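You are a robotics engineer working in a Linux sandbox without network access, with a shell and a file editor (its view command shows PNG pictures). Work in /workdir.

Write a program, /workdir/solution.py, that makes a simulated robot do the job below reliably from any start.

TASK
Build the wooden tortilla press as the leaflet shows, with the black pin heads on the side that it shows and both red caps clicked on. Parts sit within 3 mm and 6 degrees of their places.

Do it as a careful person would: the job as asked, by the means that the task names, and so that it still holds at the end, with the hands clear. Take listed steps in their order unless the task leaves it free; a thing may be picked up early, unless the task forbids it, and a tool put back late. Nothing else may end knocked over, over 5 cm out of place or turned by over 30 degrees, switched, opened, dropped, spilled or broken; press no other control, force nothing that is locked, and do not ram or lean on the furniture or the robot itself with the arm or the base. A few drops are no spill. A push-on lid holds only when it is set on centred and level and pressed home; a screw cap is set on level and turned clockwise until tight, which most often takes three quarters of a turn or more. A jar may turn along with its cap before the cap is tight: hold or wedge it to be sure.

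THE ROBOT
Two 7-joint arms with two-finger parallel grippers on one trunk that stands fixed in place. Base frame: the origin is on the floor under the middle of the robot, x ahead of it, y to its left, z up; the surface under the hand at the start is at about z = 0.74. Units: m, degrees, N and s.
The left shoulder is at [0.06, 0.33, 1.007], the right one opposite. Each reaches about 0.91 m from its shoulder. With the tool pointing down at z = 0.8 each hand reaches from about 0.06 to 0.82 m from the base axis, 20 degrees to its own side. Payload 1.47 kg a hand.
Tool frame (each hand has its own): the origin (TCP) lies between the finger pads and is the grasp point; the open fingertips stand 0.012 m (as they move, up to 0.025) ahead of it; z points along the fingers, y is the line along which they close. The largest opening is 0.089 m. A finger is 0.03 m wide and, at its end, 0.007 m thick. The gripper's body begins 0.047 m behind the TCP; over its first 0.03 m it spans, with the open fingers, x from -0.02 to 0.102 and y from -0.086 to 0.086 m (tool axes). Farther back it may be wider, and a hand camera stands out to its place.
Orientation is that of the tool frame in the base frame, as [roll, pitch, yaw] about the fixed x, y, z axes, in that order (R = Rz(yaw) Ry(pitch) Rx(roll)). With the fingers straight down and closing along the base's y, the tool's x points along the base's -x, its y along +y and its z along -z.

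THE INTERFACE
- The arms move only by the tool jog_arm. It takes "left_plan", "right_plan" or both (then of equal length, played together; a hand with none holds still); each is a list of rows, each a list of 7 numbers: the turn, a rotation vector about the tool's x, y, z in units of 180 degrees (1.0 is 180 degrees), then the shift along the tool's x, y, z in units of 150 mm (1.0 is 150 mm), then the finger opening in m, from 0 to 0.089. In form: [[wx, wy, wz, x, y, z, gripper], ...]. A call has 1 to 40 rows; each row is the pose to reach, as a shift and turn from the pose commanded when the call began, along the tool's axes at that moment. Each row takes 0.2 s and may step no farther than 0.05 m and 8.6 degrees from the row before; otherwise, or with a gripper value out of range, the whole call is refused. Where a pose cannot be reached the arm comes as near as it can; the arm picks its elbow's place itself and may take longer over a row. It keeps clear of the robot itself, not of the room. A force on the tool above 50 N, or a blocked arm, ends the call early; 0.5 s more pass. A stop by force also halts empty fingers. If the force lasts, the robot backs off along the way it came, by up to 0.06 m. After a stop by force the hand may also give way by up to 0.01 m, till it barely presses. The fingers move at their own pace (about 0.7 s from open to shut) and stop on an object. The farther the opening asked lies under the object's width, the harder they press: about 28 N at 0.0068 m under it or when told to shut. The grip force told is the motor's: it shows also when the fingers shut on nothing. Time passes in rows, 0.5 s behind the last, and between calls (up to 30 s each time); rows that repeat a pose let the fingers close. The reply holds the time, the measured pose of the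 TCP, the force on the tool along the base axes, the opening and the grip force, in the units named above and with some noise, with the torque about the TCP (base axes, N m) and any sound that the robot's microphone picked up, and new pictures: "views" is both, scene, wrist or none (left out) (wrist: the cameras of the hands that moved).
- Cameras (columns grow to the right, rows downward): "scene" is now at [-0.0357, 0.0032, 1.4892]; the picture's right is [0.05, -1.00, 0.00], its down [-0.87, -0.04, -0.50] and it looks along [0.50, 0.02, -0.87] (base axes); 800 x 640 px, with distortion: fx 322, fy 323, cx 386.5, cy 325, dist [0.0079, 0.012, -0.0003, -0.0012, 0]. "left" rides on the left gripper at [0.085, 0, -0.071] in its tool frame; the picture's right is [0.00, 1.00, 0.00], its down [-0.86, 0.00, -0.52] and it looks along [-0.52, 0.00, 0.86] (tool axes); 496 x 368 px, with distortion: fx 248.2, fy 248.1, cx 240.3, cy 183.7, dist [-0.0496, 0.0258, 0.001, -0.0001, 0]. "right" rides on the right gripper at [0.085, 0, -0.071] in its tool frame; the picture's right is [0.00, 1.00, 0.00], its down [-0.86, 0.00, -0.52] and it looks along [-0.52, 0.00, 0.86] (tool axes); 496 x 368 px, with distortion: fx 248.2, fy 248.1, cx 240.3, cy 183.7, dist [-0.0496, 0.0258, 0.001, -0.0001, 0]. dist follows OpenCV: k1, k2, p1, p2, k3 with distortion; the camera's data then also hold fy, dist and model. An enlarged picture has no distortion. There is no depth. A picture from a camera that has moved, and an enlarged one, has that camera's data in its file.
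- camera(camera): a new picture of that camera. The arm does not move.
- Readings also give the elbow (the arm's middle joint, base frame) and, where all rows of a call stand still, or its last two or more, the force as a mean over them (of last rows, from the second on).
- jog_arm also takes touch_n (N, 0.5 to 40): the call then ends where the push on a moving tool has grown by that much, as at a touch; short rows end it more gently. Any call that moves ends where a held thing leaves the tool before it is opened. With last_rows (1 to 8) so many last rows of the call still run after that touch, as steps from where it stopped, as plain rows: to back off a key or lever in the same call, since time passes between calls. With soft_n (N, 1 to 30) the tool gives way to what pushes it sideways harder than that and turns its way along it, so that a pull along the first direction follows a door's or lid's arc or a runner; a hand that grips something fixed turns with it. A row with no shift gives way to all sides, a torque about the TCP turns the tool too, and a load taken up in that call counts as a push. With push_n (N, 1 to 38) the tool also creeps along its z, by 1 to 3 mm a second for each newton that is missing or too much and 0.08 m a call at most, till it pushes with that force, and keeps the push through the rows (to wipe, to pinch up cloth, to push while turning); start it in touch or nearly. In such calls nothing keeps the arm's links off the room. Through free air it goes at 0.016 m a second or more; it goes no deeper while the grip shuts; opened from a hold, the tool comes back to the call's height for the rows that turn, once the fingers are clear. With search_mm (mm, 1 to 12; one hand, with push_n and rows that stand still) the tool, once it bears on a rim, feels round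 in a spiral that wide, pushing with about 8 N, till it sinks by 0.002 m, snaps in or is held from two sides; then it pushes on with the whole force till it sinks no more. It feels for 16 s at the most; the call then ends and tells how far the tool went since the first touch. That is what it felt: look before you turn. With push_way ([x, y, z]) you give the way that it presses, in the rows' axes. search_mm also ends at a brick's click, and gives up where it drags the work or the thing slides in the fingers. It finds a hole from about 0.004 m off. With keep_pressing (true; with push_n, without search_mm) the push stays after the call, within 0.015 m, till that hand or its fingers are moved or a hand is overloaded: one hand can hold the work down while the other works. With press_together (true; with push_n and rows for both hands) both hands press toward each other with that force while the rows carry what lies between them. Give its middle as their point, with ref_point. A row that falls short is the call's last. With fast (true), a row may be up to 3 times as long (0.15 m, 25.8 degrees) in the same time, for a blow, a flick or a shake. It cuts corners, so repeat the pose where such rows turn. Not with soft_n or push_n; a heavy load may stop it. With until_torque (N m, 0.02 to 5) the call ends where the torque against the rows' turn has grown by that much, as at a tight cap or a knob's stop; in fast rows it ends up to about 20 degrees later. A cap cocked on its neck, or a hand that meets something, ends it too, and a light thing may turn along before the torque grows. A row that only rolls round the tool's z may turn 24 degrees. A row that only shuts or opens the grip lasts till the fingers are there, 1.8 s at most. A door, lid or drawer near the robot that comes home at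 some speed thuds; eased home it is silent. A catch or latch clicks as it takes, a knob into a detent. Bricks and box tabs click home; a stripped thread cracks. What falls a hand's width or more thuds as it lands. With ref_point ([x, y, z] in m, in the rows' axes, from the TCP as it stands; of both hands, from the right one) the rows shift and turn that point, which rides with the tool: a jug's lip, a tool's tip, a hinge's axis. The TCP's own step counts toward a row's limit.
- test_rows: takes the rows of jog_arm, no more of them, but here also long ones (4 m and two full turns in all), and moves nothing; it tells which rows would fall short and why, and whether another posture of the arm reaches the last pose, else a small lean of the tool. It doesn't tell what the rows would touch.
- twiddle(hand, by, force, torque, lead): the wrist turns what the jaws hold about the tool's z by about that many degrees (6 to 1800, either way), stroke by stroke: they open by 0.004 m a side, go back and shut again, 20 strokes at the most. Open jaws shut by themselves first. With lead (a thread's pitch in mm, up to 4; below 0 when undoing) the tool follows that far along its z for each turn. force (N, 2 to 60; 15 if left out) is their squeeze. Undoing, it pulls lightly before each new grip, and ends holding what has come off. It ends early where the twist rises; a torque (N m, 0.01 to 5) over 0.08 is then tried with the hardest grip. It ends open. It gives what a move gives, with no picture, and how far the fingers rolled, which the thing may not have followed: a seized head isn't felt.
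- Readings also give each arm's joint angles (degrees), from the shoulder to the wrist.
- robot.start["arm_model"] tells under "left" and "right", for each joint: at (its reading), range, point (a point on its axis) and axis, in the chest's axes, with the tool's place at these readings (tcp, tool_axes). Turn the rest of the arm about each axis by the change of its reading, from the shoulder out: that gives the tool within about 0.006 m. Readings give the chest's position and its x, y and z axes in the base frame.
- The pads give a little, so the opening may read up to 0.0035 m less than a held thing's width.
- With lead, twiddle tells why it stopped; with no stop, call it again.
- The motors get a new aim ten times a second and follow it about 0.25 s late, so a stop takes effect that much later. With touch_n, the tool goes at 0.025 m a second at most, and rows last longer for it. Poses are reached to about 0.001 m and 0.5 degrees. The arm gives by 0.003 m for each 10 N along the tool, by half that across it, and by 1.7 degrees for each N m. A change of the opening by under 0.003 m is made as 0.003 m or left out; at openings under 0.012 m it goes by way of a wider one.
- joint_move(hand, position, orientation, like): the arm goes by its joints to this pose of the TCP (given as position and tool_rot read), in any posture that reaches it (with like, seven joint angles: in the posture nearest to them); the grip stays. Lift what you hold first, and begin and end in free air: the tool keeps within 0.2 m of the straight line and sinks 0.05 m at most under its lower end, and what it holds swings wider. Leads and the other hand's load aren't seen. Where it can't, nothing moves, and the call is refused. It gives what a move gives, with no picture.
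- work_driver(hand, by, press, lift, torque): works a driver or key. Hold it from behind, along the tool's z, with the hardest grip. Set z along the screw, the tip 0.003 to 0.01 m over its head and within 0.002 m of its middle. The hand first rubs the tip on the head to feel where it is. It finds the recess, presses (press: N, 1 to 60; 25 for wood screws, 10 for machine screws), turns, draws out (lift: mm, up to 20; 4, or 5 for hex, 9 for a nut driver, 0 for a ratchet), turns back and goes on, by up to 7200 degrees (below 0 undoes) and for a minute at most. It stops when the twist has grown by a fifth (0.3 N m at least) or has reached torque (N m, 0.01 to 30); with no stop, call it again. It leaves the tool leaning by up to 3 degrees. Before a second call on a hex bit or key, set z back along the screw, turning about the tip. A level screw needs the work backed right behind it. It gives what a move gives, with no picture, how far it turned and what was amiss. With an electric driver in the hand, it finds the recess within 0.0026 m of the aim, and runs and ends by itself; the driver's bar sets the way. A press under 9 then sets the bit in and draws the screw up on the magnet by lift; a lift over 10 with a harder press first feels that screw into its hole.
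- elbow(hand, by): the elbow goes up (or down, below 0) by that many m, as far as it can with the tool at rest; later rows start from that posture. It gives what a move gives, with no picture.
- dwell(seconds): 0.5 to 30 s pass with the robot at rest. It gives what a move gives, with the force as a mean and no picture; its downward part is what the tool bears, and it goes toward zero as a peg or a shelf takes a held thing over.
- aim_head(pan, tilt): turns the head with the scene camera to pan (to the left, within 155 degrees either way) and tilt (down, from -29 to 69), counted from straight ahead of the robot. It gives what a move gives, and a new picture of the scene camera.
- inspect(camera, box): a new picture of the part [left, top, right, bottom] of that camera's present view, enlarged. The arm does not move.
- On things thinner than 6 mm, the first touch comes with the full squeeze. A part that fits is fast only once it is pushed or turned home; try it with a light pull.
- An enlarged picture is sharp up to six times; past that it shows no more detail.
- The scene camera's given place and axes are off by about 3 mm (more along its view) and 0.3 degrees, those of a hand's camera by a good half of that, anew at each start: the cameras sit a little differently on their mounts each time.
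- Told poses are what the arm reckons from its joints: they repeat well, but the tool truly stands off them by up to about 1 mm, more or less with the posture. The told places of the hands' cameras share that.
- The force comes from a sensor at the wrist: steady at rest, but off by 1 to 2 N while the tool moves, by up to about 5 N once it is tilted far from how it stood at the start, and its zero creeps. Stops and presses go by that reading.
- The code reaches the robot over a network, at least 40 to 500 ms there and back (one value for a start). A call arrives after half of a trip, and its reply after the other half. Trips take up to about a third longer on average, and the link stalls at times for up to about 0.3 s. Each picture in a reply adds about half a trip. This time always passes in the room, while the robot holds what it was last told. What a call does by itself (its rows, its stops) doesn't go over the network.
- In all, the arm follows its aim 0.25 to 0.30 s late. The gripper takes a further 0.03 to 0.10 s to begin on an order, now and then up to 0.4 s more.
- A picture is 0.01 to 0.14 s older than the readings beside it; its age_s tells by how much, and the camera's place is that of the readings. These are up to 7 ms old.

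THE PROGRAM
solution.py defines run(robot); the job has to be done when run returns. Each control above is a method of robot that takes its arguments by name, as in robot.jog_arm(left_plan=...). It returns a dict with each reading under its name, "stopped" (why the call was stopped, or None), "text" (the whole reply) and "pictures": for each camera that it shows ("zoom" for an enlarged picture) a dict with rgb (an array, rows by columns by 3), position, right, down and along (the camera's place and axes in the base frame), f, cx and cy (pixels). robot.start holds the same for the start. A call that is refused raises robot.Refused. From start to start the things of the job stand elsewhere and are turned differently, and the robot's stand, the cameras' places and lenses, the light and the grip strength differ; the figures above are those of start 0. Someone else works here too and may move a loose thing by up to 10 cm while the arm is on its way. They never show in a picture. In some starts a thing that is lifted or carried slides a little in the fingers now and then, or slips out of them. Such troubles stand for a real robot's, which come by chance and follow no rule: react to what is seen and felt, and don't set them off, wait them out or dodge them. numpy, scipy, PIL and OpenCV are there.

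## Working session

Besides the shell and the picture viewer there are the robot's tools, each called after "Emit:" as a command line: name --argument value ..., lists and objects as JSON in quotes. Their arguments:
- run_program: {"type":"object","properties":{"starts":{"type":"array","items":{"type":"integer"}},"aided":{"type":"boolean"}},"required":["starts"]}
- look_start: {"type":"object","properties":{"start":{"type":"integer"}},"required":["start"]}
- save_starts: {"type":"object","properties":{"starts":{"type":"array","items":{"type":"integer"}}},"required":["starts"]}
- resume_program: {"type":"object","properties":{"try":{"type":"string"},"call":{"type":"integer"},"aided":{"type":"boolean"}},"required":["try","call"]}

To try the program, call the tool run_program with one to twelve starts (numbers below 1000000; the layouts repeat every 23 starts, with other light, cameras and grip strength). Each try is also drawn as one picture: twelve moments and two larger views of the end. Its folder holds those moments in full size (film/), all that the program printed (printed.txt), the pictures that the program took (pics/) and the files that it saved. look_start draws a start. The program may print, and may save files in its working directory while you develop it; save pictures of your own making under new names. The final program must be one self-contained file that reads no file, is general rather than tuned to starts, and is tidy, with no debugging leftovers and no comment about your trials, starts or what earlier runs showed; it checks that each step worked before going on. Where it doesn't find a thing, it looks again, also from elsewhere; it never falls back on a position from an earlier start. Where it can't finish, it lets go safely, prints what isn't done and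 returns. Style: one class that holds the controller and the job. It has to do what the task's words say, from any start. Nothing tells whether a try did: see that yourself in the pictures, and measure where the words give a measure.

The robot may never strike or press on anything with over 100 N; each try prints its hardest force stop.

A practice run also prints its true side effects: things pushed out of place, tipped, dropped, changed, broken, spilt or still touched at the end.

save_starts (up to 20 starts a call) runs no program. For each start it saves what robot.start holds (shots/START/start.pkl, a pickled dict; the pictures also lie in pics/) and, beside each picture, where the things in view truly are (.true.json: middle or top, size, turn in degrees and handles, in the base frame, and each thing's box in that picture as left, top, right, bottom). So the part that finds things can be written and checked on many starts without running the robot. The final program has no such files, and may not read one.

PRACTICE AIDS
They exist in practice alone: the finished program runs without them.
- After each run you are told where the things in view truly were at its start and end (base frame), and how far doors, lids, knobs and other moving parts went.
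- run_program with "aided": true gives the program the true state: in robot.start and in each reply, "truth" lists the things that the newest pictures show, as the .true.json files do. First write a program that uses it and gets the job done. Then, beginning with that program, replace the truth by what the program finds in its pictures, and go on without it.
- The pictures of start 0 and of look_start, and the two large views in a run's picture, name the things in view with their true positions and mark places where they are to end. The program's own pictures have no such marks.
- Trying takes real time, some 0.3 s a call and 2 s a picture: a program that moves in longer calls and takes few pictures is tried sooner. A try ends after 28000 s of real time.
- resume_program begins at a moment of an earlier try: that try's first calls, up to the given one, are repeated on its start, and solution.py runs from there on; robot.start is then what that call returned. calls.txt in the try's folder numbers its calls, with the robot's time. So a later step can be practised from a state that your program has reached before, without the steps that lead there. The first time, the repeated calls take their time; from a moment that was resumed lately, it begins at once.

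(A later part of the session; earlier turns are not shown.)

```bash
cd /workdir/dev; cat motion.py; ls; cat mk mkfinal mkres
```

```text
# The arm's links are what lies within GIRTH of these boxes (x, y, z ranges). Each is given in one
# of four frames: the upper arm's, the elbow's, the forearm's end's and the wrist's.
GIRTH = 46 * MM
LINK_FRAMES = [0, 0, 1, 1, 1, 2, 3, 3]
LINKS = np.array([((0, 0), (-10, 10), (0, 245)), ((12, 32), (-10, 28), (240, 275)),
                  ((0, 0), (-45, 45), (0, 0)), ((22, 62), (-25, 25), (20, 75)),
                  ((74, 78), (-3, 3), (55, 250)), ((0, 0), (-45, 8), (-110, 0)),
                  ((0, 76), (-5, 5), (-2, 2)), ((76, 76), (0, 0), (0, 60))]) * MM
# Changes of the joint angles that raise the hand.
RAISES = np.radians([(0, -up, 0, fold, 0, up - fold, 0) for up, fold in (
    (4, 0), (8, 0), (16, 0), (26, 0), (38, 0), (30, 25), (50, 0), (50, 35), (70, 50))])
DOWN = turn(Y, 180)
# How often the work is taken up again after a setback.
ROUNDS = 14


class PressBuilder:
    """The controller and the job."""

    def __init__(self, robot):
        self.robot = robot
        self.troubles = (RuntimeError, ValueError, IndexError, robot.Refused)
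        self.state = robot.start
        self.random = np.random.default_rng(0)
        self.things = []
        self.steps = leaflet_steps()
        self.seats = [seat for step in self.steps for seat in step]
        self.table = self.board = self.heights = None
        self.tried, self.surprises = [], []
        self.exits = {h: [] for h in HANDS}
        self.opening = {h: min(0.089, self.state[h + "_width"]) for h in HANDS}
        self.load = dict.fromkeys(HANDS)
        self.arms = {h: self.read_arm(robot.start["arm_model"][h]) for h in HANDS}
        self.lenses = {name: dict(p) for name, p in robot.start["pictures"].items()}
        self.mounts = {h: inverse(self.tool(h)) @ self.camera_pose(self.lenses[h]) for h in HANDS}
        self.camera_errors = {name: np.eye(4) for name in self.lenses}
        self.table_tints, self.calibrated = {}, set()

    # ------------------------------------------------------------ readings

    def tool(self, hand):
        pose = shift(*self.state[hand + "_position"])
        pose[:3, :3] = Rotation.from_euler("xyz", self.state[hand + "_tool_rot"], True).as_matrix()
        return pose

    def joints(self, hand):
        return np.radians(self.state[hand + "_joint angles"])

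    def force(self, hand):
        return np.array(self.state[hand + "_wrist_force"])

    def width(self, hand):
        return self.state[hand + "_width"]

    @staticmethod
    def need(condition, trouble):
        if not condition:
            raise RuntimeError(trouble)

    def take_in(self, reply):
        self.state = reply
        if "snap" in reply["text"]:
            for seat in self.seats:
                seat.clicked = seat.kind == "cap" and bool(seat.guides[0].part)
        for hand, part in self.load.items():
            if part and self.width(hand) < part.width - 4 * MM:
                self.load[hand], self.things = None, self.others(part)
                raise RuntimeError(f"the {part.kind} slipped out of the fingers")
            if part:
                part.pose = self.tool(hand) @ part.in_hand
        self.need("leant on" not in reply["text"], "an arm touched something")
        return reply["stopped"]

    # ------------------------------------------------------------ arm model

    def read_arm(self, model):
        chest = frame(self.state["chest position"], *np.array(self.state["chest axes"])[1:])
        axes = unit(np.array(model["axis"]) @ chest[:3, :3].T)
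        tool = shift(*model["tcp"])
        tool[:3, :3] = Rotation.from_matrix(np.array(model["tool_axes"]).T).as_matrix()
        limits = np.radians(model["range"]) + [0.1, -0.1]
        limits[[3, 5], 0], limits[3, 1] = np.radians([36, 25]), np.radians(168)
        return Record(at=np.radians(model["at"]), limits=limits, axes=axes,
                      points=carry(chest, np.array(model["point"])), tool=chest @ tool,
                      spins=np.cross(np.eye(3), axes[:, None]))

    def chain(self, hand, joints):
        """For rows of joint angles: the tool's pose and each joint's point and axis."""
        arm = self.arms[hand]
        change = (joints - arm.at)[..., None, None]
        turns = (np.eye(3) + np.sin(change) * arm.spins
                 + (1 - np.cos(change)) * arm.spins @ arm.spins)
        link = np.tile(np.eye(4), (len(joints), 1, 1))
        points, axes = np.empty((2, len(joints), 7, 3))
        for j in range(7):
            points[:, j] = link[:, :3, :3] @ arm.points[j] + link[:, :3, 3]
            axes[:, j] = link[:, :3, :3] @ arm.axes[j]
            link[:, :3, :3] = link[:, :3, :3] @ turns[:, j]
            link[:, :3, 3] = points[:, j] - link[:, :3, :3] @ arm.points[j]
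        return link @ arm.tool, points, axes

    def solve(self, hand, poses, swivel=0.0, seeds=None):
        """Joint angles for tool poses with the third joint fixed, and the strain of each posture
        (inf where the pose is out of reach)."""
        arm = self.arms[hand]
        if seeds is None:
            way = poses[:, :3, 3] - 0.25 * poses[:, :3, 2] - arm.points[0]
            joints = np.tile([0, 0.2, swivel, 1.7, 0, 1.6, 0], (len(poses), 1))
            joints[:, 0] = np.arctan2(way[:, 1], way[:, 0]) * arm.axes[0, 2] - swivel
        else:
            joints = seeds.copy()
        low, high = arm.limits.T
        miss, busy = np.ones(len(poses)), np.arange(len(poses))
        for count in range(40):
            tools, points, axes = self.chain(hand, joints[busy])
            twist = poses[busy, :3, :3] @ np.swapaxes(tools[:, :3, :3], 1, 2)
            if count == 0:
                local = np.swapaxes(tools[:, :3, :3], 1, 2) @ poses[:, :3, :3]
                roll = np.arctan2(local[:, 1, 0] - local[:, 0, 1], local[:, 0, 0] + local[:, 1, 1])
                joints[:, 6] += roll * (axes[:, 6] * tools[:, :3, 2]).sum(1)
                continue
            error = np.hstack([(poses[busy] - tools)[:, :3, 3],
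                               0.3 * Rotation.from_matrix(twist).as_rotvec()])
            rates = np.concatenate([np.cross(axes, tools[:, None, :3, 3] - points), 0.3 * axes], 2)
            rates[:, 2] = 0
            gram = np.swapaxes(rates, 1, 2) @ rates + 1e-4 * np.eye(6)
            step = (rates @ np.linalg.solve(gram, error[..., None]))[..., 0]
            joints[busy] += step / np.maximum(1, np.abs(step).max(1, keepdims=True) / 0.4)
            joints[:, :6] = np.clip(joints[:, :6], low[:6], high[:6])
            miss[busy] = length(error)
            busy = busy[miss[busy] > 2e-4]
            if not len(busy):
                break
        if seeds is None:
            joints[:, 6] = (joints[:, 6] + np.pi) % (2 * np.pi) - np.pi
        degrees = np.degrees(joints)
        near_end = [(65 - degrees[:, 3]) / 15, (degrees[:, 3] - 150) / 12,
                    (45 - degrees[:, 5]) / 15, (degrees[:, 5] - 155) / 15,
                    (np.abs(degrees[:, 6]) - 160) / 8, (np.abs(degrees[:, 4]) - 60) / 45]
        strain = (np.maximum(near_end, 0) ** 2).sum(0) + np.abs(joints[:, 2])
        return joints, np.where((miss < 1e-3) & (np.abs(joints[:, 6]) < high[6]), strain, np.inf)

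    def link_boxes(self, hand, joints):
        tools, points, axes = self.chain(hand, joints)

        def link(origin, z, toward):
            return frame(origin, unit(np.cross(z, toward - origin)), z)

        along = axes[:, 4] * np.sign((axes[:, 4] * (points[:, 4] - points[:, 3])).sum(1))[:, None]
        wrist = link(points[:, 5], tools[:, :3, 2], points[:, 6])
        links = np.stack([link(points[:, 1], unit(points[:, 2] - points[:, 1]), points[:, 3]),
                          link(points[:, 3], along, points[:, 4]),
                          frame(points[:, 5], axes[:, 5], along), wrist], 1)
        poses, halves = box_set(LINKS)
        return links[:, LINK_FRAMES] @ poses, halves

    def body(self, hand):
        """The arm with its gripper as it stands, as a thing."""
        links, link_halves = self.link_boxes(hand, self.joints(hand)[None])
        poses, halves = box_set(hand_boxes(min(self.width(hand) + 3 * MM, 0.089)))
        return Record(kind="arm", pose=np.eye(4), hand=hand, shape=Record(
            poses=np.concatenate([self.tool(hand) @ poses, links[0]]),
            halves=np.concatenate([halves, link_halves + GIRTH])))

    # ------------------------------------------------------------ room to move

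    def obstacles(self, hand, without=()):
        """The boxes that a hand has to keep off, grown by a margin that suits each."""
        other = HANDS[hand == "left"]
        things = self.others(self.load[hand], *without) + [self.body(other)]
        poses, halves = solids(things)
        built = [id(seat.part) for seat in self.seats]
        margins = [{"leaflet": 8, "arm": 6}.get(t.kind, 0.7 if id(t) in built else 1.5)
                   for t in things]
        halves = halves + MM * np.repeat(margins, [len(t.shape.halves) for t in things])[:, None]
        right, left = (-0.75, 0.75) if self.table is None else self.table.sides + [-0.1, 0.1]
        x, y = self.arms[other].points[0, :2]
        room = [((-1, 2), (-2, 2), (0, TABLE)), ((-1, 2), (left, 2), (0, 3)),
                ((-1, 2), (-2, right), (0, 3)), ((-0.2, 0.07), (-0.07, 0.07), (0, 1.6)),
                ((x - 0.08, x + 0.08), (y - 0.1, y + 0.1), (0, 1.09))]
        if not self.things:
            room.append(((0.2, 1), (-1, 1), (0, 1.015)))
        room_poses, room_halves = box_set(np.array(room))
        return np.concatenate([poses, room_poses]), np.concatenate([halves, room_halves])

    def hand_room(self, hand, tools, opening, obstacles):
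        """The gap round the gripper at these tool poses, less a margin behind the fingertips."""
        poses, halves = box_set(hand_boxes(opening))
        halves[4:] += 3 * MM
        x, y = self.arms[hand].points[0, :2]
        column = box_set(np.array([((x - 0.08, x + 0.08), (y - 0.09, y + 0.09), (0, 1.09))]))
        return clearance(tools[:, None] @ poses, halves,
                         *[np.concatenate(pair) for pair in zip(obstacles, column)])

    def arm_room(self, hand, joints, obstacles):
        return clearance(*self.link_boxes(hand, joints), *obstacles, 0.035 + GIRTH) - GIRTH - 5 * MM

    def path_room(self, hand, joints, obstacles):
        tools = self.chain(hand, joints)[0]
        room = np.minimum(self.hand_room(hand, tools, self.width(hand), obstacles),
                          self.arm_room(hand, joints, obstacles))
        part = self.load[hand]
        if part:
            poses = tools[:, None] @ part.in_hand @ part.shape.poses
            room = np.minimum(room, clearance(poses, part.shape.halves, *obstacles))
        return room

    def route(self, hand, goal):
        """Postures that lead to the goal in straight joint moves through free air, or None."""
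        start, obstacles = self.joints(hand), self.obstacles(hand)
        wanted = min(0.02, self.path_room(hand, np.array([start, goal]), obstacles).min() - 2 * MM)
        line = np.linspace(start, goal, 5 if self.load[hand] else 3)
        vias = (line[:, None] + RAISES).reshape(-1, 7)
        scatter = self.random.normal(0, np.radians([14, 8, 10, 14, 14, 14, 0]), (9, *vias.shape))
        scatter[0] = 0
        vias = np.clip(vias + scatter, *self.arms[hand].limits.T)
        roomy = self.path_room(hand, vias.reshape(-1, 7), obstacles).reshape(9, -1) > wanted
        nodes = np.vstack([start, goal, vias[roomy]])
        costs = length((nodes[:, None] - nodes)[..., :6]) + 0.1 + [0, 0, *length(scatter[roomy])]
        if self.load[hand]:
            # What slips out of the fingers should land on the table and stay there.
            tips = self.chain(hand, nodes)[0][:, :3, 3]
            costs += 6 * np.maximum(tips[:, 2] - TABLE + 0.05 - self.inside_table(tips), 0)
        free = set()
        for _ in range(150):
            before = dijkstra(costs, indices=0, return_predecessors=True)[1]
            way = [1]
            while way[0] > 0:
                way.insert(0, before[way[0]])
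            if way[0] < 0:
                break
            for a, b in set(zip(way, way[1:])) - free:
                sweep = np.abs((nodes[b] - nodes[a]) * [1, 1, 1, 1, 0.6, 0.6, 0.3]).max()
                path = np.linspace(nodes[a], nodes[b], int(sweep / 0.03) + 2)
                if self.path_room(hand, path, obstacles).min() < wanted:
                    costs[a, b] = costs[b, a] = np.inf
                    break
                free.add((a, b))
            else:
                return list(nodes[way[1:]])
        return None

    # ------------------------------------------------------------ moves

    def swing(self, hand, goal):
        """One straight move of the joints, cut in two where it is long or would swing wide."""
        start = self.joints(hand)
        tools = self.chain(hand, np.linspace(start, goal, 11))[0]
        path, widest = tools[:, :3, 3], np.abs(goal - start).max()
        if (widest < 2.5 and length(path - np.linspace(path[0], path[-1], 11)).max() < 0.12
                and path[:, 2].min() > path[[0, -1], 2].min() - 0.03):
            angles = Rotation.from_matrix(tools[-1, :3, :3]).as_euler("xyz", True)
            try:
                return not self.take_in(self.robot.joint_move(
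                    hand=hand, position=path[-1].tolist(), orientation=angles.tolist(),
                    like=np.degrees(goal).tolist()))
            except self.robot.Refused:
                if widest < 0.5:
                    return False
        return self.swing(hand, (start + goal) / 2) and self.swing(hand, goal)

    def travel(self, hand, goal):
        """Takes the arm to a posture through free air."""
        if np.abs(goal - self.joints(hand)).max() < 0.06:
            return self.jog(hand, self.chain(hand, goal[None])[0][0])
        way = self.route(hand, goal)
        return way is not None and all(self.swing(hand, joints) for joints in way)

    def jog(self, hand, goal, step=0.02, rest=0, **options):
        """A straight move of the tool in rows of this length; tells whether it got there."""
        while True:
            way = between(self.tool(hand), goal)
            count = int(np.ceil(max(length(way[:3]) / step, length(way[3:]) / 0.1, 1)))
            shares = (list(range(1, count + 1)) + [count] * rest)[:40]
            row = np.concatenate([way[3:] / np.pi, way[:3] / 0.15]) / count
            plan = [(row * k).tolist() + [self.opening[hand]] for k in shares]
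            stopped = self.take_in(self.robot.jog_arm(**{hand + "_plan": plan}, **options))
            if stopped or count <= 40 or "out of reach" in self.state["text"]:
                return not stopped and length((goal - self.tool(hand))[:3, 3]) < 5 * MM

    def set_fingers(self, hand, opening):
        self.opening[hand] = float(np.clip(opening, 0, 0.089))
        plan = [[0.0] * 6 + [self.opening[hand]]] * 2
        self.take_in(self.robot.jog_arm(**{hand + "_plan": plan}))

    def park(self, hand):
        side = np.sign(self.arms[hand].points[0, 1])
        pose = shift(0.29, 0.45 * side, 1.15) @ turn(Z, 90 * side) @ DOWN
        goal = self.solve(hand, pose[None])[0][0]
        return (length((pose - self.tool(hand))[:3, 3]) < 0.01 or self.travel(hand, goal)
                or self.tool(hand)[2, 3] > 1.05 and self.swing(hand, goal))

    def postures(self, hand, tools, opening, obstacles, offsets=()):
        """Joint angles and costs (inf where it can't be done) for working at these tool poses.
        The hand must also have room and reach at the offsets from them; the angles are those at
        the last offset."""
        stations = [np.zeros(3), *offsets]
        wrists = tools[:, :3, 3] - 0.247 * tools[:, :3, 2] - self.arms[hand].points[0]
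        depth = (wrists * tools[:, :3, 2]).sum(1)
        aside = np.sqrt(np.maximum(length(wrists) ** 2 - depth ** 2, 0)) - 0.076
        costs = np.where(np.hypot(depth, aside) < 0.648, 0.0, np.inf)
        for offset in stations:
            live = np.flatnonzero(costs < np.inf)
            room = self.hand_room(hand, shift(*offset) @ tools[live], opening, obstacles)
            tight = np.where(room > 0.8 * MM, np.maximum(1 - room / 0.008, 0) ** 2, np.inf)
            costs[live] = np.maximum(costs[live], tight)
        joints, strains = np.zeros((len(tools), 7)), np.full(len(tools), np.inf)
        for swivel in (0.0, 0.5, -0.5):
            live = np.flatnonzero((costs < np.inf) & (strains == np.inf))
            found, worst = None, np.zeros(len(live))
            for offset in stations[:1] + stations[1:][-1:]:
                if not len(live):
                    break
                found, strain = self.solve(hand, shift(*offset) @ tools[live], swivel, found)
                good = (strain < np.inf) & (self.arm_room(hand, found, obstacles) > 0)
                live, found, worst = live[good], found[good], np.maximum(worst, strain)[good]
            if len(live):
                joints[live], strains[live] = found, worst
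        return joints, costs + strains

    def viewpoint(self, hand, target, sights, distances):
        """Brings a hand's camera to look at a point along one of the sights (the first is the
        best), with nothing in between."""
        cameras, ranks = [], []
        for (rank, sight), (far, distance) in itertools.product(enumerate(sights),
                                                                enumerate(distances)):
            sight = unit(sight)
            base = frame(target - distance * sight, unit(np.cross(sight, [0.02, 1, 0.01])), sight)
            cameras += [base @ turn(Z, roll) for roll in range(0, 360, 30)]
            ranks += [0.2 * rank + 0.3 * far] * 12
        cameras = np.array(cameras)
        tools = cameras @ inverse(self.mounts[hand])
        joints, costs = self.postures(hand, tools, self.width(hand), self.obstacles(hand))
        costs += ranks + 0.1 * np.abs(joints[:, 6] - self.joints(hand)[6])
        others = [self.body(HANDS[hand == "left"]), *self.loose("leaflet")]
        tries = 0
        for k in np.argsort(costs):
            if costs[k] == np.inf or tries == 4:
                break
            if ray_entries(cameras[k, :3, 3], target[None], *solids(others)).min() < 1:
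                continue
            if self.path_room(hand, joints[k:k + 1], self.obstacles(hand))[0] < 0.015:
                continue
            tries += 1
            if self.travel(hand, joints[k]):
                return True
        return False

    # ------------------------------------------------------------ pictures

    @staticmethod
    def camera_pose(picture):
        along = unit(picture["along"])
        return frame(picture["position"], unit(np.cross(along, picture["right"])), along)
base.py
c1.py
c2.py
c3.py
carve.py
debug.py
drops.py
e1.py
e2.py
e3.py
e4.py
e5.py
e6.py
e7.py
ed.py
final_run030.py
final_run036.py
geo.py
grips.py
job.py
kin.py
l1.py
lab.py
lg
m1.py
m2.py
m3.py
meas.py
mk
mkend
mkfinal
mkres
mont.py
motion.py
plan.py
q.py
r1.py
r2.py
r3.py
r4.py
replay.py
rp.py
sight.py
t1.py
t2.py
t3.py
t4.py
t5.py
t6.py
t7.py
t8.py
t9.py
tr.py
util.py
v1.py
v2.py
v3.py
v4.py
v5.py
vision.py
w1.py
w2.py
w3.py
w4.py
w5.py
x1.py
x2.py
x3.py
x4.py
x5.py
x6.py
z1.py
#!/bin/bash
cd /workdir/dev; cat geo.py grips.py sight.py motion.py vision.py plan.py job.py debug.py > ../solution.py; python3 -m py_compile ../solution.py && echo built
#!/bin/bash
cd /workdir/dev; cat geo.py grips.py sight.py motion.py vision.py plan.py job.py | grep -v 'self\.note(' > ../solution.py; python3 -m py_compile ../solution.py && echo built final
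#!/bin/bash
# mkres RUN snapshot_call  : build a solution that resumes with the builder state of that run
cd /workdir/dev; ./mk; python3 - "$1" "$2" "$3" <<'P'
import sys,pickle,base64,zlib
r,n=sys.argv[1],int(sys.argv[2])
start,_=pickle.load(open(f'/workdir/runs/{r}/tape.pkl','rb')); snaps=pickle.load(open(f'/workdir/runs/{r}/snaps.pkl','rb'))
blob=[s for s in snaps if s[0]<=n][-1][2]
for p in start['pictures'].values(): p['rgb']=p['rgb']*0
open('/workdir/solution.py','a').write(f'''
_RES={base64.b64encode(zlib.compress(pickle.dumps((start,blob))))!r}
def run(robot):
    import base64, zlib
    start, blob = _pk.loads(zlib.decompress(base64.b64decode(_RES)))
    tap = _Tap(robot); tap.start = start; tap.b = b = PressBuilder(tap)
    b.__dict__.update(_pk.loads(blob)); b.state = robot.start
    for t in b.things + [s.part for s in b.seats if s.part] + [b.board]: t.shape = SHAPES[t.kind]
    {sys.argv[3]}
    try: b.run()
    finally:
        _pk.dump((start, tap.log), open('tape.pkl', 'wb')); _pk.dump(_SNAPS, open('snaps.pkl', 'wb'))
''')
P
```

```bash
cd /workdir/dev; cat replay.py; echo ------; cat x3.py; echo ------; cat x5.py; echo ------; cat x6.py; echo -----; cat drops.py; echo ----; cat debug.py; echo; cat ed.py
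```

```text
# replays a tape through the current solution.py (writes log/snaps into /tmp/replay or the run dir)
import sys,pickle,os,glob,cv2
r=sorted(glob.glob(f'/workdir/runs/{sys.argv[1]}'))[-1]
start,log=pickle.load(open(r+'/tape.pkl','rb'))
class Refused(Exception): pass
class R:
    def __init__(s): s.start,s.Refused,s.i=start,Refused,0
    def __getattr__(s,name):
        def call(**k):
            n,_,rep=log[s.i]; s.i+=1
            if n!=name or s.i>int(sys.argv[2]): raise SystemExit(f'ends at {s.i} {n} {name}')
            if isinstance(rep,str): raise Refused(rep)
            return dict(rep,pictures={n:dict(p,rgb=cv2.imdecode(p['rgb'],1)) for n,p in rep['pictures'].items()})
        return call
os.makedirs('/tmp/replay',exist_ok=True); os.chdir('/tmp/replay'); os.system('rm -f *')
sys.path.insert(0,'/workdir'); import solution
try: solution.run(R())
finally:
    if not os.path.exists(r+'/snaps.pkl'): os.system(f'cp snaps.pkl {r}/')
------
exec(open('/workdir/dev/w1.py').read().split("if __name__")[0])
def survey_views(r,n):
    b=restore(r,n); log=b.log
    h=max(i for i in range(n) if log[i][0]=='aim_head')
    ins=[i+1 for i in range(h,n) if log[i][0]=='inspect' and (log[i][1]['camera']=='scene' or log[i][1]['box']==[0,0,496,368])]
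    return b,[view_at(b,i) for i in ins]
def crop(v,t,others,ev=False):
    im=v.rgb.copy()
    if ev: im=np.uint8(np.clip(128+100*v.evidence[t.shape.colours[0]],0,255))[...,None].repeat(3,2)
    c,d=project(v,carry(t.pose,t.shape.middle[None])); c=c[0]; r=0.09*v.f/max(d[0],.05); s=150/r
    im=cv2.warpAffine(im,np.float32([[s,0,150-s*c[0]],[0,s,150-s*c[1]]]),(300,300))
    l=edge_lines(v,t,solids([o for o in others if o is not t]+v.arms))
    for p in l.pixels: cv2.circle(im,tuple(np.int32(((p-c)*s+150)*16)),14,(0,255,255),-1,cv2.LINE_AA,4)
    return im
if __name__=='__main__':
    b,vs=survey_views('038_start158',40); t=b.loose('tall post')[0]; print(t.shown,t.support,t.score,t.seen,t.least)
    sv=PressBuilder.find
    def f(self,views,kinds,known):
        if 'tall post' in kinds:
            cv2.imwrite('/tmp/m.jpg',np.vstack([np.hstack([crop(v,t,self.things,e) for v in views]) for e in (0,1)])[:,:,::-1]); sys.exit()
        return sv(self,views,kinds,known)
    PressBuilder.find=f; b.explain(vs,[])
------
exec(open('/workdir/dev/x3.py').read().split("\nif __name__=='__main__':\n    b,vs")[0])
np.set_printoptions(precision=3,suppress=True,linewidth=200)
old=PressBuilder.fallen; calls=[]; made=[]
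def spy(self,views,kind):
    r=old(self,views,kind); calls.append(kind[:3]); made.extend(r); return r
PressBuilder.fallen=spy
for r in sys.argv[1:]:
    L=open(rundir(r)+'/log.txt').read().split('\n')
    for i,l in enumerate(L):
        if ' survey ' not in l: continue
        n=int(l.split()[0]); logged=re.findall(r'(\w+):(-?[\d.]+),(-?[\d.]+),(-?[\d.]+)',L[i+1])
        if len(logged)>=14 and r[:3]!='038' and i>20 and i>len(L)-5: continue
        b,vs=survey_views(r,n); calls.clear(); made.clear(); t0=time.time()
        m=b.explain(vs[:7],[])
        new=[t for t in b.things if not any(k==t.kind[:3] and length(t.pose[:3,3]-np.float64(p))<0.004 for k,*p in logged)]
        print(r,n,len(vs),m,'%.0fs'%(time.time()-t0),calls,[(t.kind,any(t is u for u in made),carry(t.pose,t.shape.middle[None])[0],round(t.pose[2,2],2),round(float(t.support),2)) for t in new if t.kind!='leaflet'],flush=True)
------
exec(open('/workdir/dev/x3.py').read().split("\nif __name__=='__main__':\n    b,vs")[0])
np.set_printoptions(precision=3,suppress=True,linewidth=200)
rows=[]
for a in sys.argv[1:]:
    r,kind=a.split(':')
    L=open(rundir(r)+'/log.txt').read().split('\n')
    n=[int(l.split()[0]) for l in L if 'no hand gets' in l][0]
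    b,vs=survey_views(r,n); t=b.loose(kind)[0]
    loc=inverse(b.board.pose)@t.pose
    print(r,n,b.tag,t.pose[:3,3],t.pose[:3,2],'board frame',loc[:3,3],loc[:3,2],loc[:3,0],round(t.support,2))
    vs=sorted(vs[1:],key=lambda v:-len(edge_lines(v,t,solids(b.others(t)+v.arms),9999).points)*v.f/length(v.pose[:3,3]-t.pose[:3,3]))[:2]
    rows.append(np.hstack([crop(v,t,b.things) for v in vs]))
rows+=[rows[0]*0]*(len(rows)%2)
cv2.imwrite('/tmp/m.jpg',np.vstack([np.hstack(rows[i:i+2]) for i in range(0,len(rows),2)])[:,:,::-1])
-----


_travel = PressBuilder.travel
_DROPS = {"n": 0, "done": set()}
def _dropping(self, hand, goal):
    import sys
    part = self.load[hand]
    if not part: return _travel(self, hand, goal)
    if "rng" not in _DROPS:
        _DROPS["rng"] = np.random.default_rng(int(abs(self.board.pose[0, 3]) * 1e6))
    rng = _DROPS["rng"]
    if part and sys._getframe(1).f_code.co_name == "come_to" and len(self.seated()) not in _DROPS["done"]:
        _DROPS["done"].add(len(self.seated()))
        if rng.random() < (0.3 if len(self.seated()) < 2 else 0.6):
            way = self.route(hand, goal)
            if way is not None:
                for joints in way[:-1]: self.swing(hand, joints)
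                f = rng.uniform(0.75, 1)
                self.swing(hand, self.joints(hand) * (1 - f) + f * way[-1])
                self.note("DROP", part.kind, carry(inverse(self.board.pose), carry(part.pose, part.shape.middle[None]))[0])
                print("Test drop:", part.kind)
                self.set_fingers(hand, part.width + 0.012)
                self.set_fingers(hand, 0)
    return _travel(self, hand, goal)
PressBuilder.travel = _dropping
----


import pickle as _pk, time as _tm, os as _os
np.set_printoptions(precision=3, suppress=True, linewidth=200)
_LOG = []
def _fmt(a):
    if isinstance(a, np.ndarray) and a.shape == (6,) and abs(a[:3]).max() < .05 and abs(a[3:]).max() < .5:
        return '[%s | %s]' % (' '.join('%.1f' % v for v in a[:3] * 1e3), ' '.join('%.1f' % v for v in np.degrees(a[3:])))
    if isinstance(a, list): return '[' + ' '.join(map(_fmt, a)) + ']'
    if isinstance(a, tuple): return ':'.join(map(_fmt, a))
    return str(a)[:70]
def _draw(v, things):
    im = v.rgb.copy()
    for t in things:
        l = edge_lines(v, t, solids([u for u in things if u is not t and not (u.kind == 'rest' and t.kind == 'pin')] + v.arms), 9999)
        for p in l.pixels: cv2.circle(im, tuple(np.int32(p * 16)), 8, (0, 255, 255), -1, cv2.LINE_AA, 4)
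    return im
class _Tap:
    def __init__(s, robot): s.r, s.start, s.Refused, s.log, s.n = robot, robot.start, robot.Refused, [], 0
    def __getattr__(s, name):
        def call(**k):
            s.n += 1
            try: r = getattr(s.r, name)(**k)
            except s.Refused as e:
                s.log.append((name, k, str(e))); s.b.note('REFUSED', name, str(e)[:70], str(e)[70:140]); raise
            s.log.append((name, k, dict(r, pictures={n: dict(p, rgb=cv2.imencode('.png', p['rgb'])[1]) for n, p in r['pictures'].items()})))
            if 'text' in r:
                x = [l for l in r['text'].split('\n') if 'heard' in l or 'reach' in l]
                if x or (r.get('stopped') and 'touch_n' not in k): s.b.note('TEXT', name, r.get('stopped'), *x)
            return r
        return call
def _note(self, *a):
    if a[0] == 'setback' and not isinstance(a[1], RuntimeError):
        import traceback; traceback.print_exc()
    with open('log.txt', 'a') as f: f.write('%d ' % self.robot.n + ' '.join(map(_fmt, a)) + '\n')
    v = getattr(self, '_view', None)
    if a[0] in ('load', 'press', 'part', 'grip') and v is not None:
        cv2.imwrite('v%03d_%s.jpg' % (self.robot.n, a[0]), _draw(v, self.things)[:, :, ::-1])
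PressBuilder.note = _note
_shoot, _survey = PressBuilder.shoot, PressBuilder.survey
_SNAPS = []
def _snap(self, tag):
    ts = self.things + [p for p in self.load.values() if p] + [s.part for s in self.seats if s.part] + ([self.board] if self.board else [])
    for t in ts: t.shape = None
    d = {k: v for k, v in self.__dict__.items() if k not in ('robot', 'troubles', '_view_set', 'heights', 'arms', 'lenses', '_view', 'state')}
    d['state'] = {k: v for k, v in self.state.items() if k != 'pictures'}
    _SNAPS.append((self.robot.n, tag, _pk.dumps(d)))
    for t in ts: t.shape = SHAPES[t.kind]
_plan = PressBuilder.plan
def _pl(self, *a):
    _snap(self, 'plan'); t = _tm.process_time()
    try: return _plan(self, *a)
    finally: self._pt = _tm.process_time() - t
PressBuilder.plan = _pl
def _sh(self, *a, **k):
    _snap(self, 'shoot')
    self._view = _shoot(self, *a, **k); return self._view
def _sv(self):
    t = _tm.process_time(); _survey(self); vs = self._view_set; del self._view_set
    self.note('survey', len(vs), '%.0fs' % (_tm.process_time() - t), [_fmt(between(np.eye(4), e)) for e in self.camera_errors.values()])
    self.note('things', [(t.kind[:3], '%.3f,%.3f,%.3f' % tuple(t.pose[:3, 3]), 'z%.1f' % t.pose[2, 2], '%.2f' % t.support) for t in self.things])
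    ims = [cv2.resize(_draw(v, self.things), (600, 460), interpolation=cv2.INTER_AREA) for v in vs]
    ims += [ims[0] * 0] * (len(ims) % 2)
    cv2.imwrite('v%03d_survey.jpg' % self.robot.n, np.vstack([np.hstack(ims[i:i + 2]) for i in range(0, len(ims), 2)])[:, :, ::-1])
    return vs
_explain = PressBuilder.explain
def _ex(self, views, *a):
    self._view_set = views
    return _explain(self, views, *a)
PressBuilder.shoot, PressBuilder.survey, PressBuilder.explain = _sh, _sv, _ex
def run(robot):
    tap = _Tap(robot); tap.b = b = PressBuilder(tap)
    try: b.run()
    finally:
        _pk.dump((robot.start, tap.log), open('tape.pkl', 'wb')); _pk.dump(_SNAPS, open('snaps.pkl', 'wb'))

def sub(p,*pairs):
    p='/workdir/dev/'+p; s=open(p).read()
    for a,b in zip(pairs[::2],pairs[1::2]):
        assert s.count(a)==1,(p,a,s.count(a)); s=s.replace(a,b)
    open(p,'w').write(s)
def between(p,a,b,new):
    p='/workdir/dev/'+p; s=open(p).read(); i=s.index(a); j=s.index(b,i) if b else len(s)
    open(p,'w').write(s[:i]+new+s[j:])
```

```bash
cd /workdir/dev; cat sight.py; ls ../runs | tail -20
```

```text
# ---------------------------------------------------------------- pictures

# For each colour: log(R/G) and log(B/G), how much these vary, and the highest log(G), all counted
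# from the table's. Brighter light is bluer, by so much for each step in log(G).
TINTS = np.float32([(0, -0.01, 0.04, 0.045, 0.7), (0.33, -0.23, 0.045, 0.065, 1),
                    (0.53, -0.12, 0.06, 0.08, 0), (1, 0.14, 0.19, 0.1, -0.15),
                    (0.14, 0.19, 0.1, 0.1, -0.55), (0.21, 0.03, 0.05, 0.055, 1.2),
                    (-0.54, -0.04, 0.15, 0.1, 0)])
BLUER = 0.15

# What a pixel that looks like a colour (column) says for a thing of a colour (row) being there.
EVIDENCE = np.float32([(1, 0, 0, 0, 0, 0, 0),
                       (-1.3, 1, -0.7, -1, -0.5, 0.1, -1),
                       (-1.3, -0.5, 1, 0, -0.5, -0.2, 0),
                       (-1.3, -1, -0.3, 1, -0.5, -0.5, -1),
                       (-1, -1, -1, -1, 1, 0.3, -1),
                       (-1.3, -0.1, -0.1, 0, 0.5, 1, 0),
                       (-1, -1, -1, -1, 0, -0.5, 1),
                       (-1.3, 0.5, 0.2, 0.3, 0.8, 1, 0.3)])


def tints(levels):
    """log(R/G), log(B/G) and log(G) of each pixel."""
    logs = np.log(levels + 4)
    return logs[..., [0, 2, 1]] - logs[..., 1:2] * np.float32([1, 1, 0])


def burn(light):
    """The levels that a camera shows for this light, and their slope, which falls toward white."""
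    over = np.tanh(np.maximum(light - 213, 0) / 41)
    return np.minimum(light, 213) + 41 * over, 1 - over ** 2


def unburn(levels):
    return np.minimum(levels, 213) + 41 * np.arctanh(np.clip((levels - 213) / 41, 0, 0.96))


def colour_shares(levels, table):
    """How likely each pixel is to be of each colour, given the tints of the table."""
    tint, light = tints(levels), np.log(unburn(levels) + 4)
    shade = light[..., 1:2] - table[2]
    noise = 1.8 * np.exp(-tint[..., 2:]) + 0.006
    odds = []
    for red, blue, *spreads, top in TINTS:
        blue = blue + table[1] + BLUER * np.clip(shade, -1.5, 0.5)
        gains = np.concatenate([red + table[0] - blue, -blue, 0 * blue], -1)
        shown, slope = burn(np.exp(light[..., 2:] + gains) - 4)
        sigma = np.hypot(np.float32(spreads) * slope[..., 1:2], noise)
        miss = (((tint - tints(shown))[..., :2] / sigma) ** 2).sum(-1)
        too_bright = np.exp(np.minimum(10 * (shade[..., 0] - top), 30))
        odds.append((1 + miss / 6) ** -4 / np.sqrt(sigma.prod(-1)) / (1 + too_bright))
    return np.float32(odds) / (sum(odds) + 0.02)


def pixel_grid(view):
    rows, columns = view.light.shape[:2]
    return np.stack(np.meshgrid(np.arange(columns), np.arange(rows)), -1).astype(np.float32)


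def on_plane(view, pixels, height):
    """Where the pixels' rays meet a level plane."""
    ways = rays(view, pixels)
    steps = (height - view.pose[2, 3]) / np.minimum(ways[..., 2], -1e-3)
    return view.pose[:3, 3] + ways * steps[..., None]


def corners(poses, halves):
    return carry(poses, np.array(list(itertools.product((-1, 1), repeat=3))) * halves[:, None])


def paint(view, things, margin):
    """Draws the things' boxes into the view's maps of depth and of explained colours."""
    size = view.depth.shape[::-1]
    for thing in things:
        poses, halves = solids([thing])
        halves = halves + margin
        for k, points in enumerate(corners(poses, halves)):
            pixels, depths = project(view, points)
            if depths.max() < 0.01:
                continue
            low, high = np.clip([pixels.min(0), pixels.max(0) + 2], 0, size).astype(int)
            part = np.s_[low[1]:high[1], low[0]:high[0]]
            eye, ways = view.pose[:3, 3], view.ways[part]
            hits = ray_entries(eye, eye + ways.reshape(-1, 3), poses[k:k + 1], halves[k:k + 1])
            hits = np.where(hits > 0, hits, np.inf).reshape(ways.shape[:2])
            view.depth[part] = np.minimum(view.depth[part], hits + 4 * margin)
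            if thing.kind in ("arm", "leaflet"):
                view.open[:, *part] &= hits == np.inf
            else:
                view.open[thing.shape.colours[k], *part] &= hits == np.inf


def colour_match(views, shape, poses, samples=60):
    """For each pose of a shape: how much of its colours it would explain less what speaks against
    it, and how much of it is in sight; both in mm² over all views."""
    pick = slice(None, None, len(shape.skin) // samples // 2 * 2 + 1)
    points = carry(poses, shape.skin[pick])
    normals = shape.normal[pick] @ np.swapaxes(poses[:, :3, :3], 1, 2)
    area = shape.area[pick] * shape.area.sum() / shape.area[pick].sum()
    score, seen = np.zeros((2, len(poses)))
    for view in views:
        pixels, depth = project(view, points)
        u, v = np.moveaxis(np.rint(np.clip(pixels, -1, 9999)).astype(int), -1, 0)
        rows, columns = view.depth.shape
        inside = (u >= 0) & (u < columns) & (v >= 0) & (v < rows)
        u, v = u * inside, v * inside
        facing = np.maximum((unit(view.pose[:3, 3] - points) * normals).sum(-1), 0)
        nearness = (view.pose[2, 3] - TABLE) / np.maximum(view.pose[2, 3] - points[..., 2], 0.1)
        weight = area * facing * nearness ** 2 * (inside & (depth < view.depth[v, u]))
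        if len(shape.halves) > 1:
            eyes = carry(inverse(poses), view.pose[None, :3, 3])[:, 0]
            entries = ray_entries(eyes, shape.skin[pick], shape.poses[:1], shape.halves[:1])
            weight *= (entries > 1) | (shape.skin_of[pick] == 0)
        score += (weight * view.evidence[shape.colour[pick], v, u]).sum(1)
        seen += weight.sum(1)
    return score, seen


def edge_lines(view, thing, blockers, most=260):
    """The thing's edge points that the view shows: their places, their pixels, the way across the
    edge in the picture (outward at an outline), and the colour inside."""
    shape, eye = thing.shape, view.pose[:3, 3]
    toward = unit(carry(inverse(thing.pose), eye[None]) - shape.edge)
    a, b = (toward * shape.side_a).sum(1), (toward * shape.side_b).sum(1)
    outline = (a > 0) != (b > 0)
    points = carry(thing.pose, shape.edge)
    pixels, depth = project(view, points)
    size = np.array(view.light.shape[1::-1])
    keep = (outline | shape.crease & (np.minimum(a, b) > 0.03)) & (depth > 0.03)
    keep = np.flatnonzero(keep & ((pixels > 4) & (pixels < size - 5)).all(1))
    own = ray_entries(eye, points[keep], thing.pose @ shape.poses, shape.halves)
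    own[shape.edge_of[keep], np.arange(len(keep))] = np.inf
    entries = np.vstack([own, ray_entries(eye, points[keep], *blockers)])
    keep = keep[~((entries > 0) & (entries < 1 - 1.5 * MM / depth[keep])).any(0)]
    spans = length(np.cross(shape.along[keep], toward[keep]))
    keep = keep[np.diff(np.rint(spans.cumsum() * most / max(most, spans.sum())), prepend=0) > 0]

    def in_picture(ways):
        ahead = points[keep] + MM * ways[keep] @ thing.pose[:3, :3].T
        return project(view, ahead)[0] - pixels[keep]

    along = unit(in_picture(shape.along))
    across = along[:, ::-1] * [1, -1]
    across[(across * in_picture(shape.side_a + shape.side_b)).sum(1) < 0] *= -1
    return Record(view=view, thing=thing, points=points[keep], pixels=pixels[keep], across=across,
                  along=along, depth=depth[keep], outline=outline[keep],
                  colour=shape.colours[shape.edge_of[keep]])


STEPS = np.arange(-32, 33)


def edge_profiles(lines, step):
    """Along each line across an edge: how likely each step is the edge, and its exact place."""
    view = lines.view
    spots = (lines.pixels[:, None, None] + step * STEPS[:, None, None] * lines.across[:, None, None]
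             + np.arange(-3, 4, 1.5)[:, None] * lines.along[:, None, None]).astype(np.float32)
    flat = spots.reshape(len(spots), -1, 2)
    light = cv2.remap(cv2.GaussianBlur(view.light, (0, 0), 0.4 + 0.4 * step), flat, None,
                      cv2.INTER_LINEAR, borderMode=cv2.BORDER_REPLICATE)
    slope = length(np.gradient(light.reshape(*spots.shape[:3], 3).mean(2), axis=1))
    before, after = np.roll(slope, 1, 1), np.roll(slope, -1, 1)
    bend = np.maximum(4 * slope - 2 * before - 2 * after, 1e-9)
    places = STEPS + np.clip((after - before) / bend, -0.5, 0.5)
    floor = np.maximum(3 * np.median(slope, 1, keepdims=True), 0.025)
    strength = (slope >= np.maximum(before, after)) * slope ** 2 / (slope ** 2 + floor ** 2)
    u, v = np.clip(np.rint(spots[:, :, 2]), 0, np.array(view.light.shape[1::-1]) - 1).astype(int).T
    share = np.clip(view.says[lines.colour, v, u].T + 1, 0, 1)
    inside, outside = np.roll(share, 3, 1), np.roll(share, -3, 1)
    agree = np.where(lines.outline[:, None], inside, np.maximum(inside, outside))
    strength[:, [0, -1]] = 0
    return strength * (0.4 + 0.6 * np.sqrt(agree)), places * step


def freedom(members, pose, mm, degrees, risen=0.0):
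    """Things or views that may have moved together, by about so much in the axes of the pose. They
    are taken to stand too high by what they have risen."""
    sigma = np.concatenate([np.broadcast_to(mm, 3) * MM, np.radians(np.broadcast_to(degrees, 3))])
    return Record(members=members, pose=pose.copy(), sigma=sigma, done=np.eye(6)[2] * risen / sigma)


def edge_cues(view, thing, others, freedoms, reach):
    """Where a view shows edges near the thing's, and how each freedom shifts these across."""
    blockers = [t for t in others if t is not thing and (t.kind, thing.kind) != ("rest", "pin")]
    lines = edge_lines(view, thing, solids(blockers + view.arms))
    if len(lines.points) < 3:
        return None
    rate = lines.across @ view.pose[:3, :2].T * view.f
    rate -= ((lines.pixels - view.centre) * lines.across).sum(1)[:, None] * view.pose[:3, 2]
    rate /= lines.depth[:, None]
    rates = np.hstack([
        (any(m is thing for m in f.members) - any(m is view for m in f.members)) * f.sigma
        * np.hstack([rate @ f.pose[:3, :3],
                     np.cross(lines.points - f.pose[:3, 3], rate) @ f.pose[:3, :3]])
        for f in freedoms])
    step = max(1.0, reach * np.percentile(length(rates), 80) / 12)
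    strength, places = edge_profiles(lines, step)
    return dict(rates=rates, strength=strength, places=places, steps=np.full(len(rate), step),
                blur=np.hypot(0.7 * step, 0.3 * MM * view.f / lines.depth),
                owner=np.full(len(rate), id(thing)), axes=(unit(rate) @ thing.pose[:3, :3]) ** 2)


def rough_move(cues, done, reach, random):
    """The best of many random moves, tried for one freedom after the other."""
    move = np.zeros(len(done))
    for scale, first in itertools.product((reach, reach / 3), range(0, len(done), 6)):
        own = np.s_[first:first + 6]
        rows = np.flatnonzero(cues.rates[:, own].any(1))
        rows = rows[::len(rows) // 500 + 1]
        if not len(rows):
            continue
        rates = cues.rates[rows] / cues.steps[rows, None]
        width = max(1.0, 0.22 * scale * np.median(length(rates[:, own])))
        bells = np.exp(-0.5 * ((STEPS[:, None] - STEPS) / width) ** 2)
        wide = (cues.strength[rows, None] * bells).max(2)
        trials = np.tile(move, (1200, 1))
        trials[1:, own] += scale * 1.2 * random.standard_normal((1199, 6))
        cells = np.clip(np.rint(trials @ rates.T), -32, 32).astype(int) + 32
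        found = wide[np.arange(len(rows)), cells].sum(1) / max(len(rows), 60)
        move = trials[np.argmax(found - 0.006 * ((trials + done) ** 2).sum(1))]
    return move


def fine_move(cues, done, move):
    """Improves a move by weighted least squares; also tells how well each point then fits."""
    every = np.arange(len(cues.rates))
    for slack in (2.5, 2.0, 1.5, 1.2, 1.0, 1.0):
        miss = (cues.places - (cues.rates @ move)[:, None]) / cues.blur[:, None]
        fitting = cues.strength * np.exp(-0.5 * (miss / slack / 1.5) ** 2)
        best = fitting.argmax(1)
        weighted = cues.rates.T * fitting[every, best] / cues.blur ** 2 / 6
        move = np.linalg.solve(weighted @ cues.rates + np.eye(len(move)),
                               weighted @ cues.places[every, best] - done)
    return move, fitting.max(1)


def fit_edges(views, freedoms, others, random):
    """Moves things and views within their freedoms till the things' edges lie on the pictures'.
    Each moved thing is told how many of its edge points are shown, the share of them that was found
    (its support), and the least such share among the edges that cross one of its axes."""
    things = list({id(m): m for f in freedoms for m in f.members if hasattr(m, "shape")}.values())
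    for thing in things:
        thing.support = thing.least = thing.shown = 0
    for reach in (1.0, 0.25, 0.0):
        sets = [found for view, thing in itertools.product(views, things)
                if (found := edge_cues(view, thing, things + others, freedoms, reach))]
        if not sets:
            return
        cues = Record(**{name: np.concatenate([s[name] for s in sets]) for name in sets[0]})
        done = np.concatenate([f.done for f in freedoms])
        move = rough_move(cues, done, reach, random) if reach else 0 * done
        move, fitting = fine_move(cues, done, move)
        for f, step in zip(freedoms, move.reshape(-1, 6)):
            change = f.pose @ nudge(step * f.sigma) @ inverse(f.pose)
            f.done, f.pose = f.done + step, change @ f.pose
            for member in f.members:
                member.pose = change @ member.pose
    for thing in things:
        found, axes = fitting[cues.owner == id(thing)], cues.axes[cues.owner == id(thing)]
        thing.shown, thing.support = len(found), found.sum() / max(len(found), 1)
        thing.least = ((found @ axes + thing.support) / (axes.sum(0) + 1)).min()


def lie(kind, *turns):
    """A way to lie: the turns, with the middle of the shape's first piece over the origin."""
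    pose = np.linalg.multi_dot([np.eye(4), np.eye(4), *turns])
    return pose @ shift(*-SHAPES[kind].poses[0, :3, 3])


LIES = {kind: [lie(kind)] for kind in SHAPES}
for post_kind in ("short post", "tall post"):
    LIES[post_kind] += [lie(post_kind, turn(X, 90)), lie(post_kind, turn(Y, 90)),
                        lie(post_kind, turn(Y, 180))]
LIES["lever"].append(lie("lever", turn(X, 90)))
LIES["pin"] = [lie("pin", turn(Y, 90)), lie("pin", turn(Y, 95))]
LIES["cap"] += [lie("cap", turn(Y, 90)), lie("cap", turn(Y, 180))]
# Where pins fit into the grooves of their rest.
GROOVES = [half @ frame(np.array([x, -34.7, 16.5]) * MM, X, Y)
           for half in HALF_TURNS for x in (-30, 30)]
# The lies in which a part is set down; the more often one is listed, the more often it is tried.
STEADY_LIES = {"short post": [0, 0, 0, 0, 1, 2, 3], "tall post": [0, 0, 0, 0, 1, 2, 3], "pin": [1],
               "cap": [0, 0, 0, 1, 1, 2]}
# Slopes along a thing's two level axes, for things that lean on others.
SLOPES = np.array(sorted(itertools.product((0, -0.12, 0.12, -0.25, 0.25, -0.45, 0.45), repeat=2),
                         key=length))
LEANING_KINDS = {"short post", "tall post", "lid", "lever", "pin"}
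LOOSE_THINGS = [["lid"], ["block"], ["lever"], ["rest"], ["pin"] * 2,
                ["short post", "tall post"] * 2, ["cap"] * 2]
# How far (mm, degrees; in its own axes) a part may sit from its place in the press.
PLAY = {"short post": ((0.4, 0.4, 0.15), (0.6, 0.6, 1)),
        "tall post": ((0.4, 0.4, 0.15), (0.6, 0.6, 1)),
        "lid": ((1, 0.8, 0.15), (0.1, 0.1, 0.6)), "lever": ((1, 0.8, 0.3), (0.2, 0.2, 0.6)),
        "pin": ((0.4, 0.4, 2), (0.5, 0.5, 0.01)), "cap": ((0.5, 0.5, 1), (1, 1, 0.01))}
030_start152
032_start151
033_start151
035_start145
036_start153
036_start155
036_start156
036_start157
036_start158
036_start159
038_start158
039_start158
040_start141
040_start142
040_start143
040_start145
041_start141
041_start142
041_start143
041_start145
```

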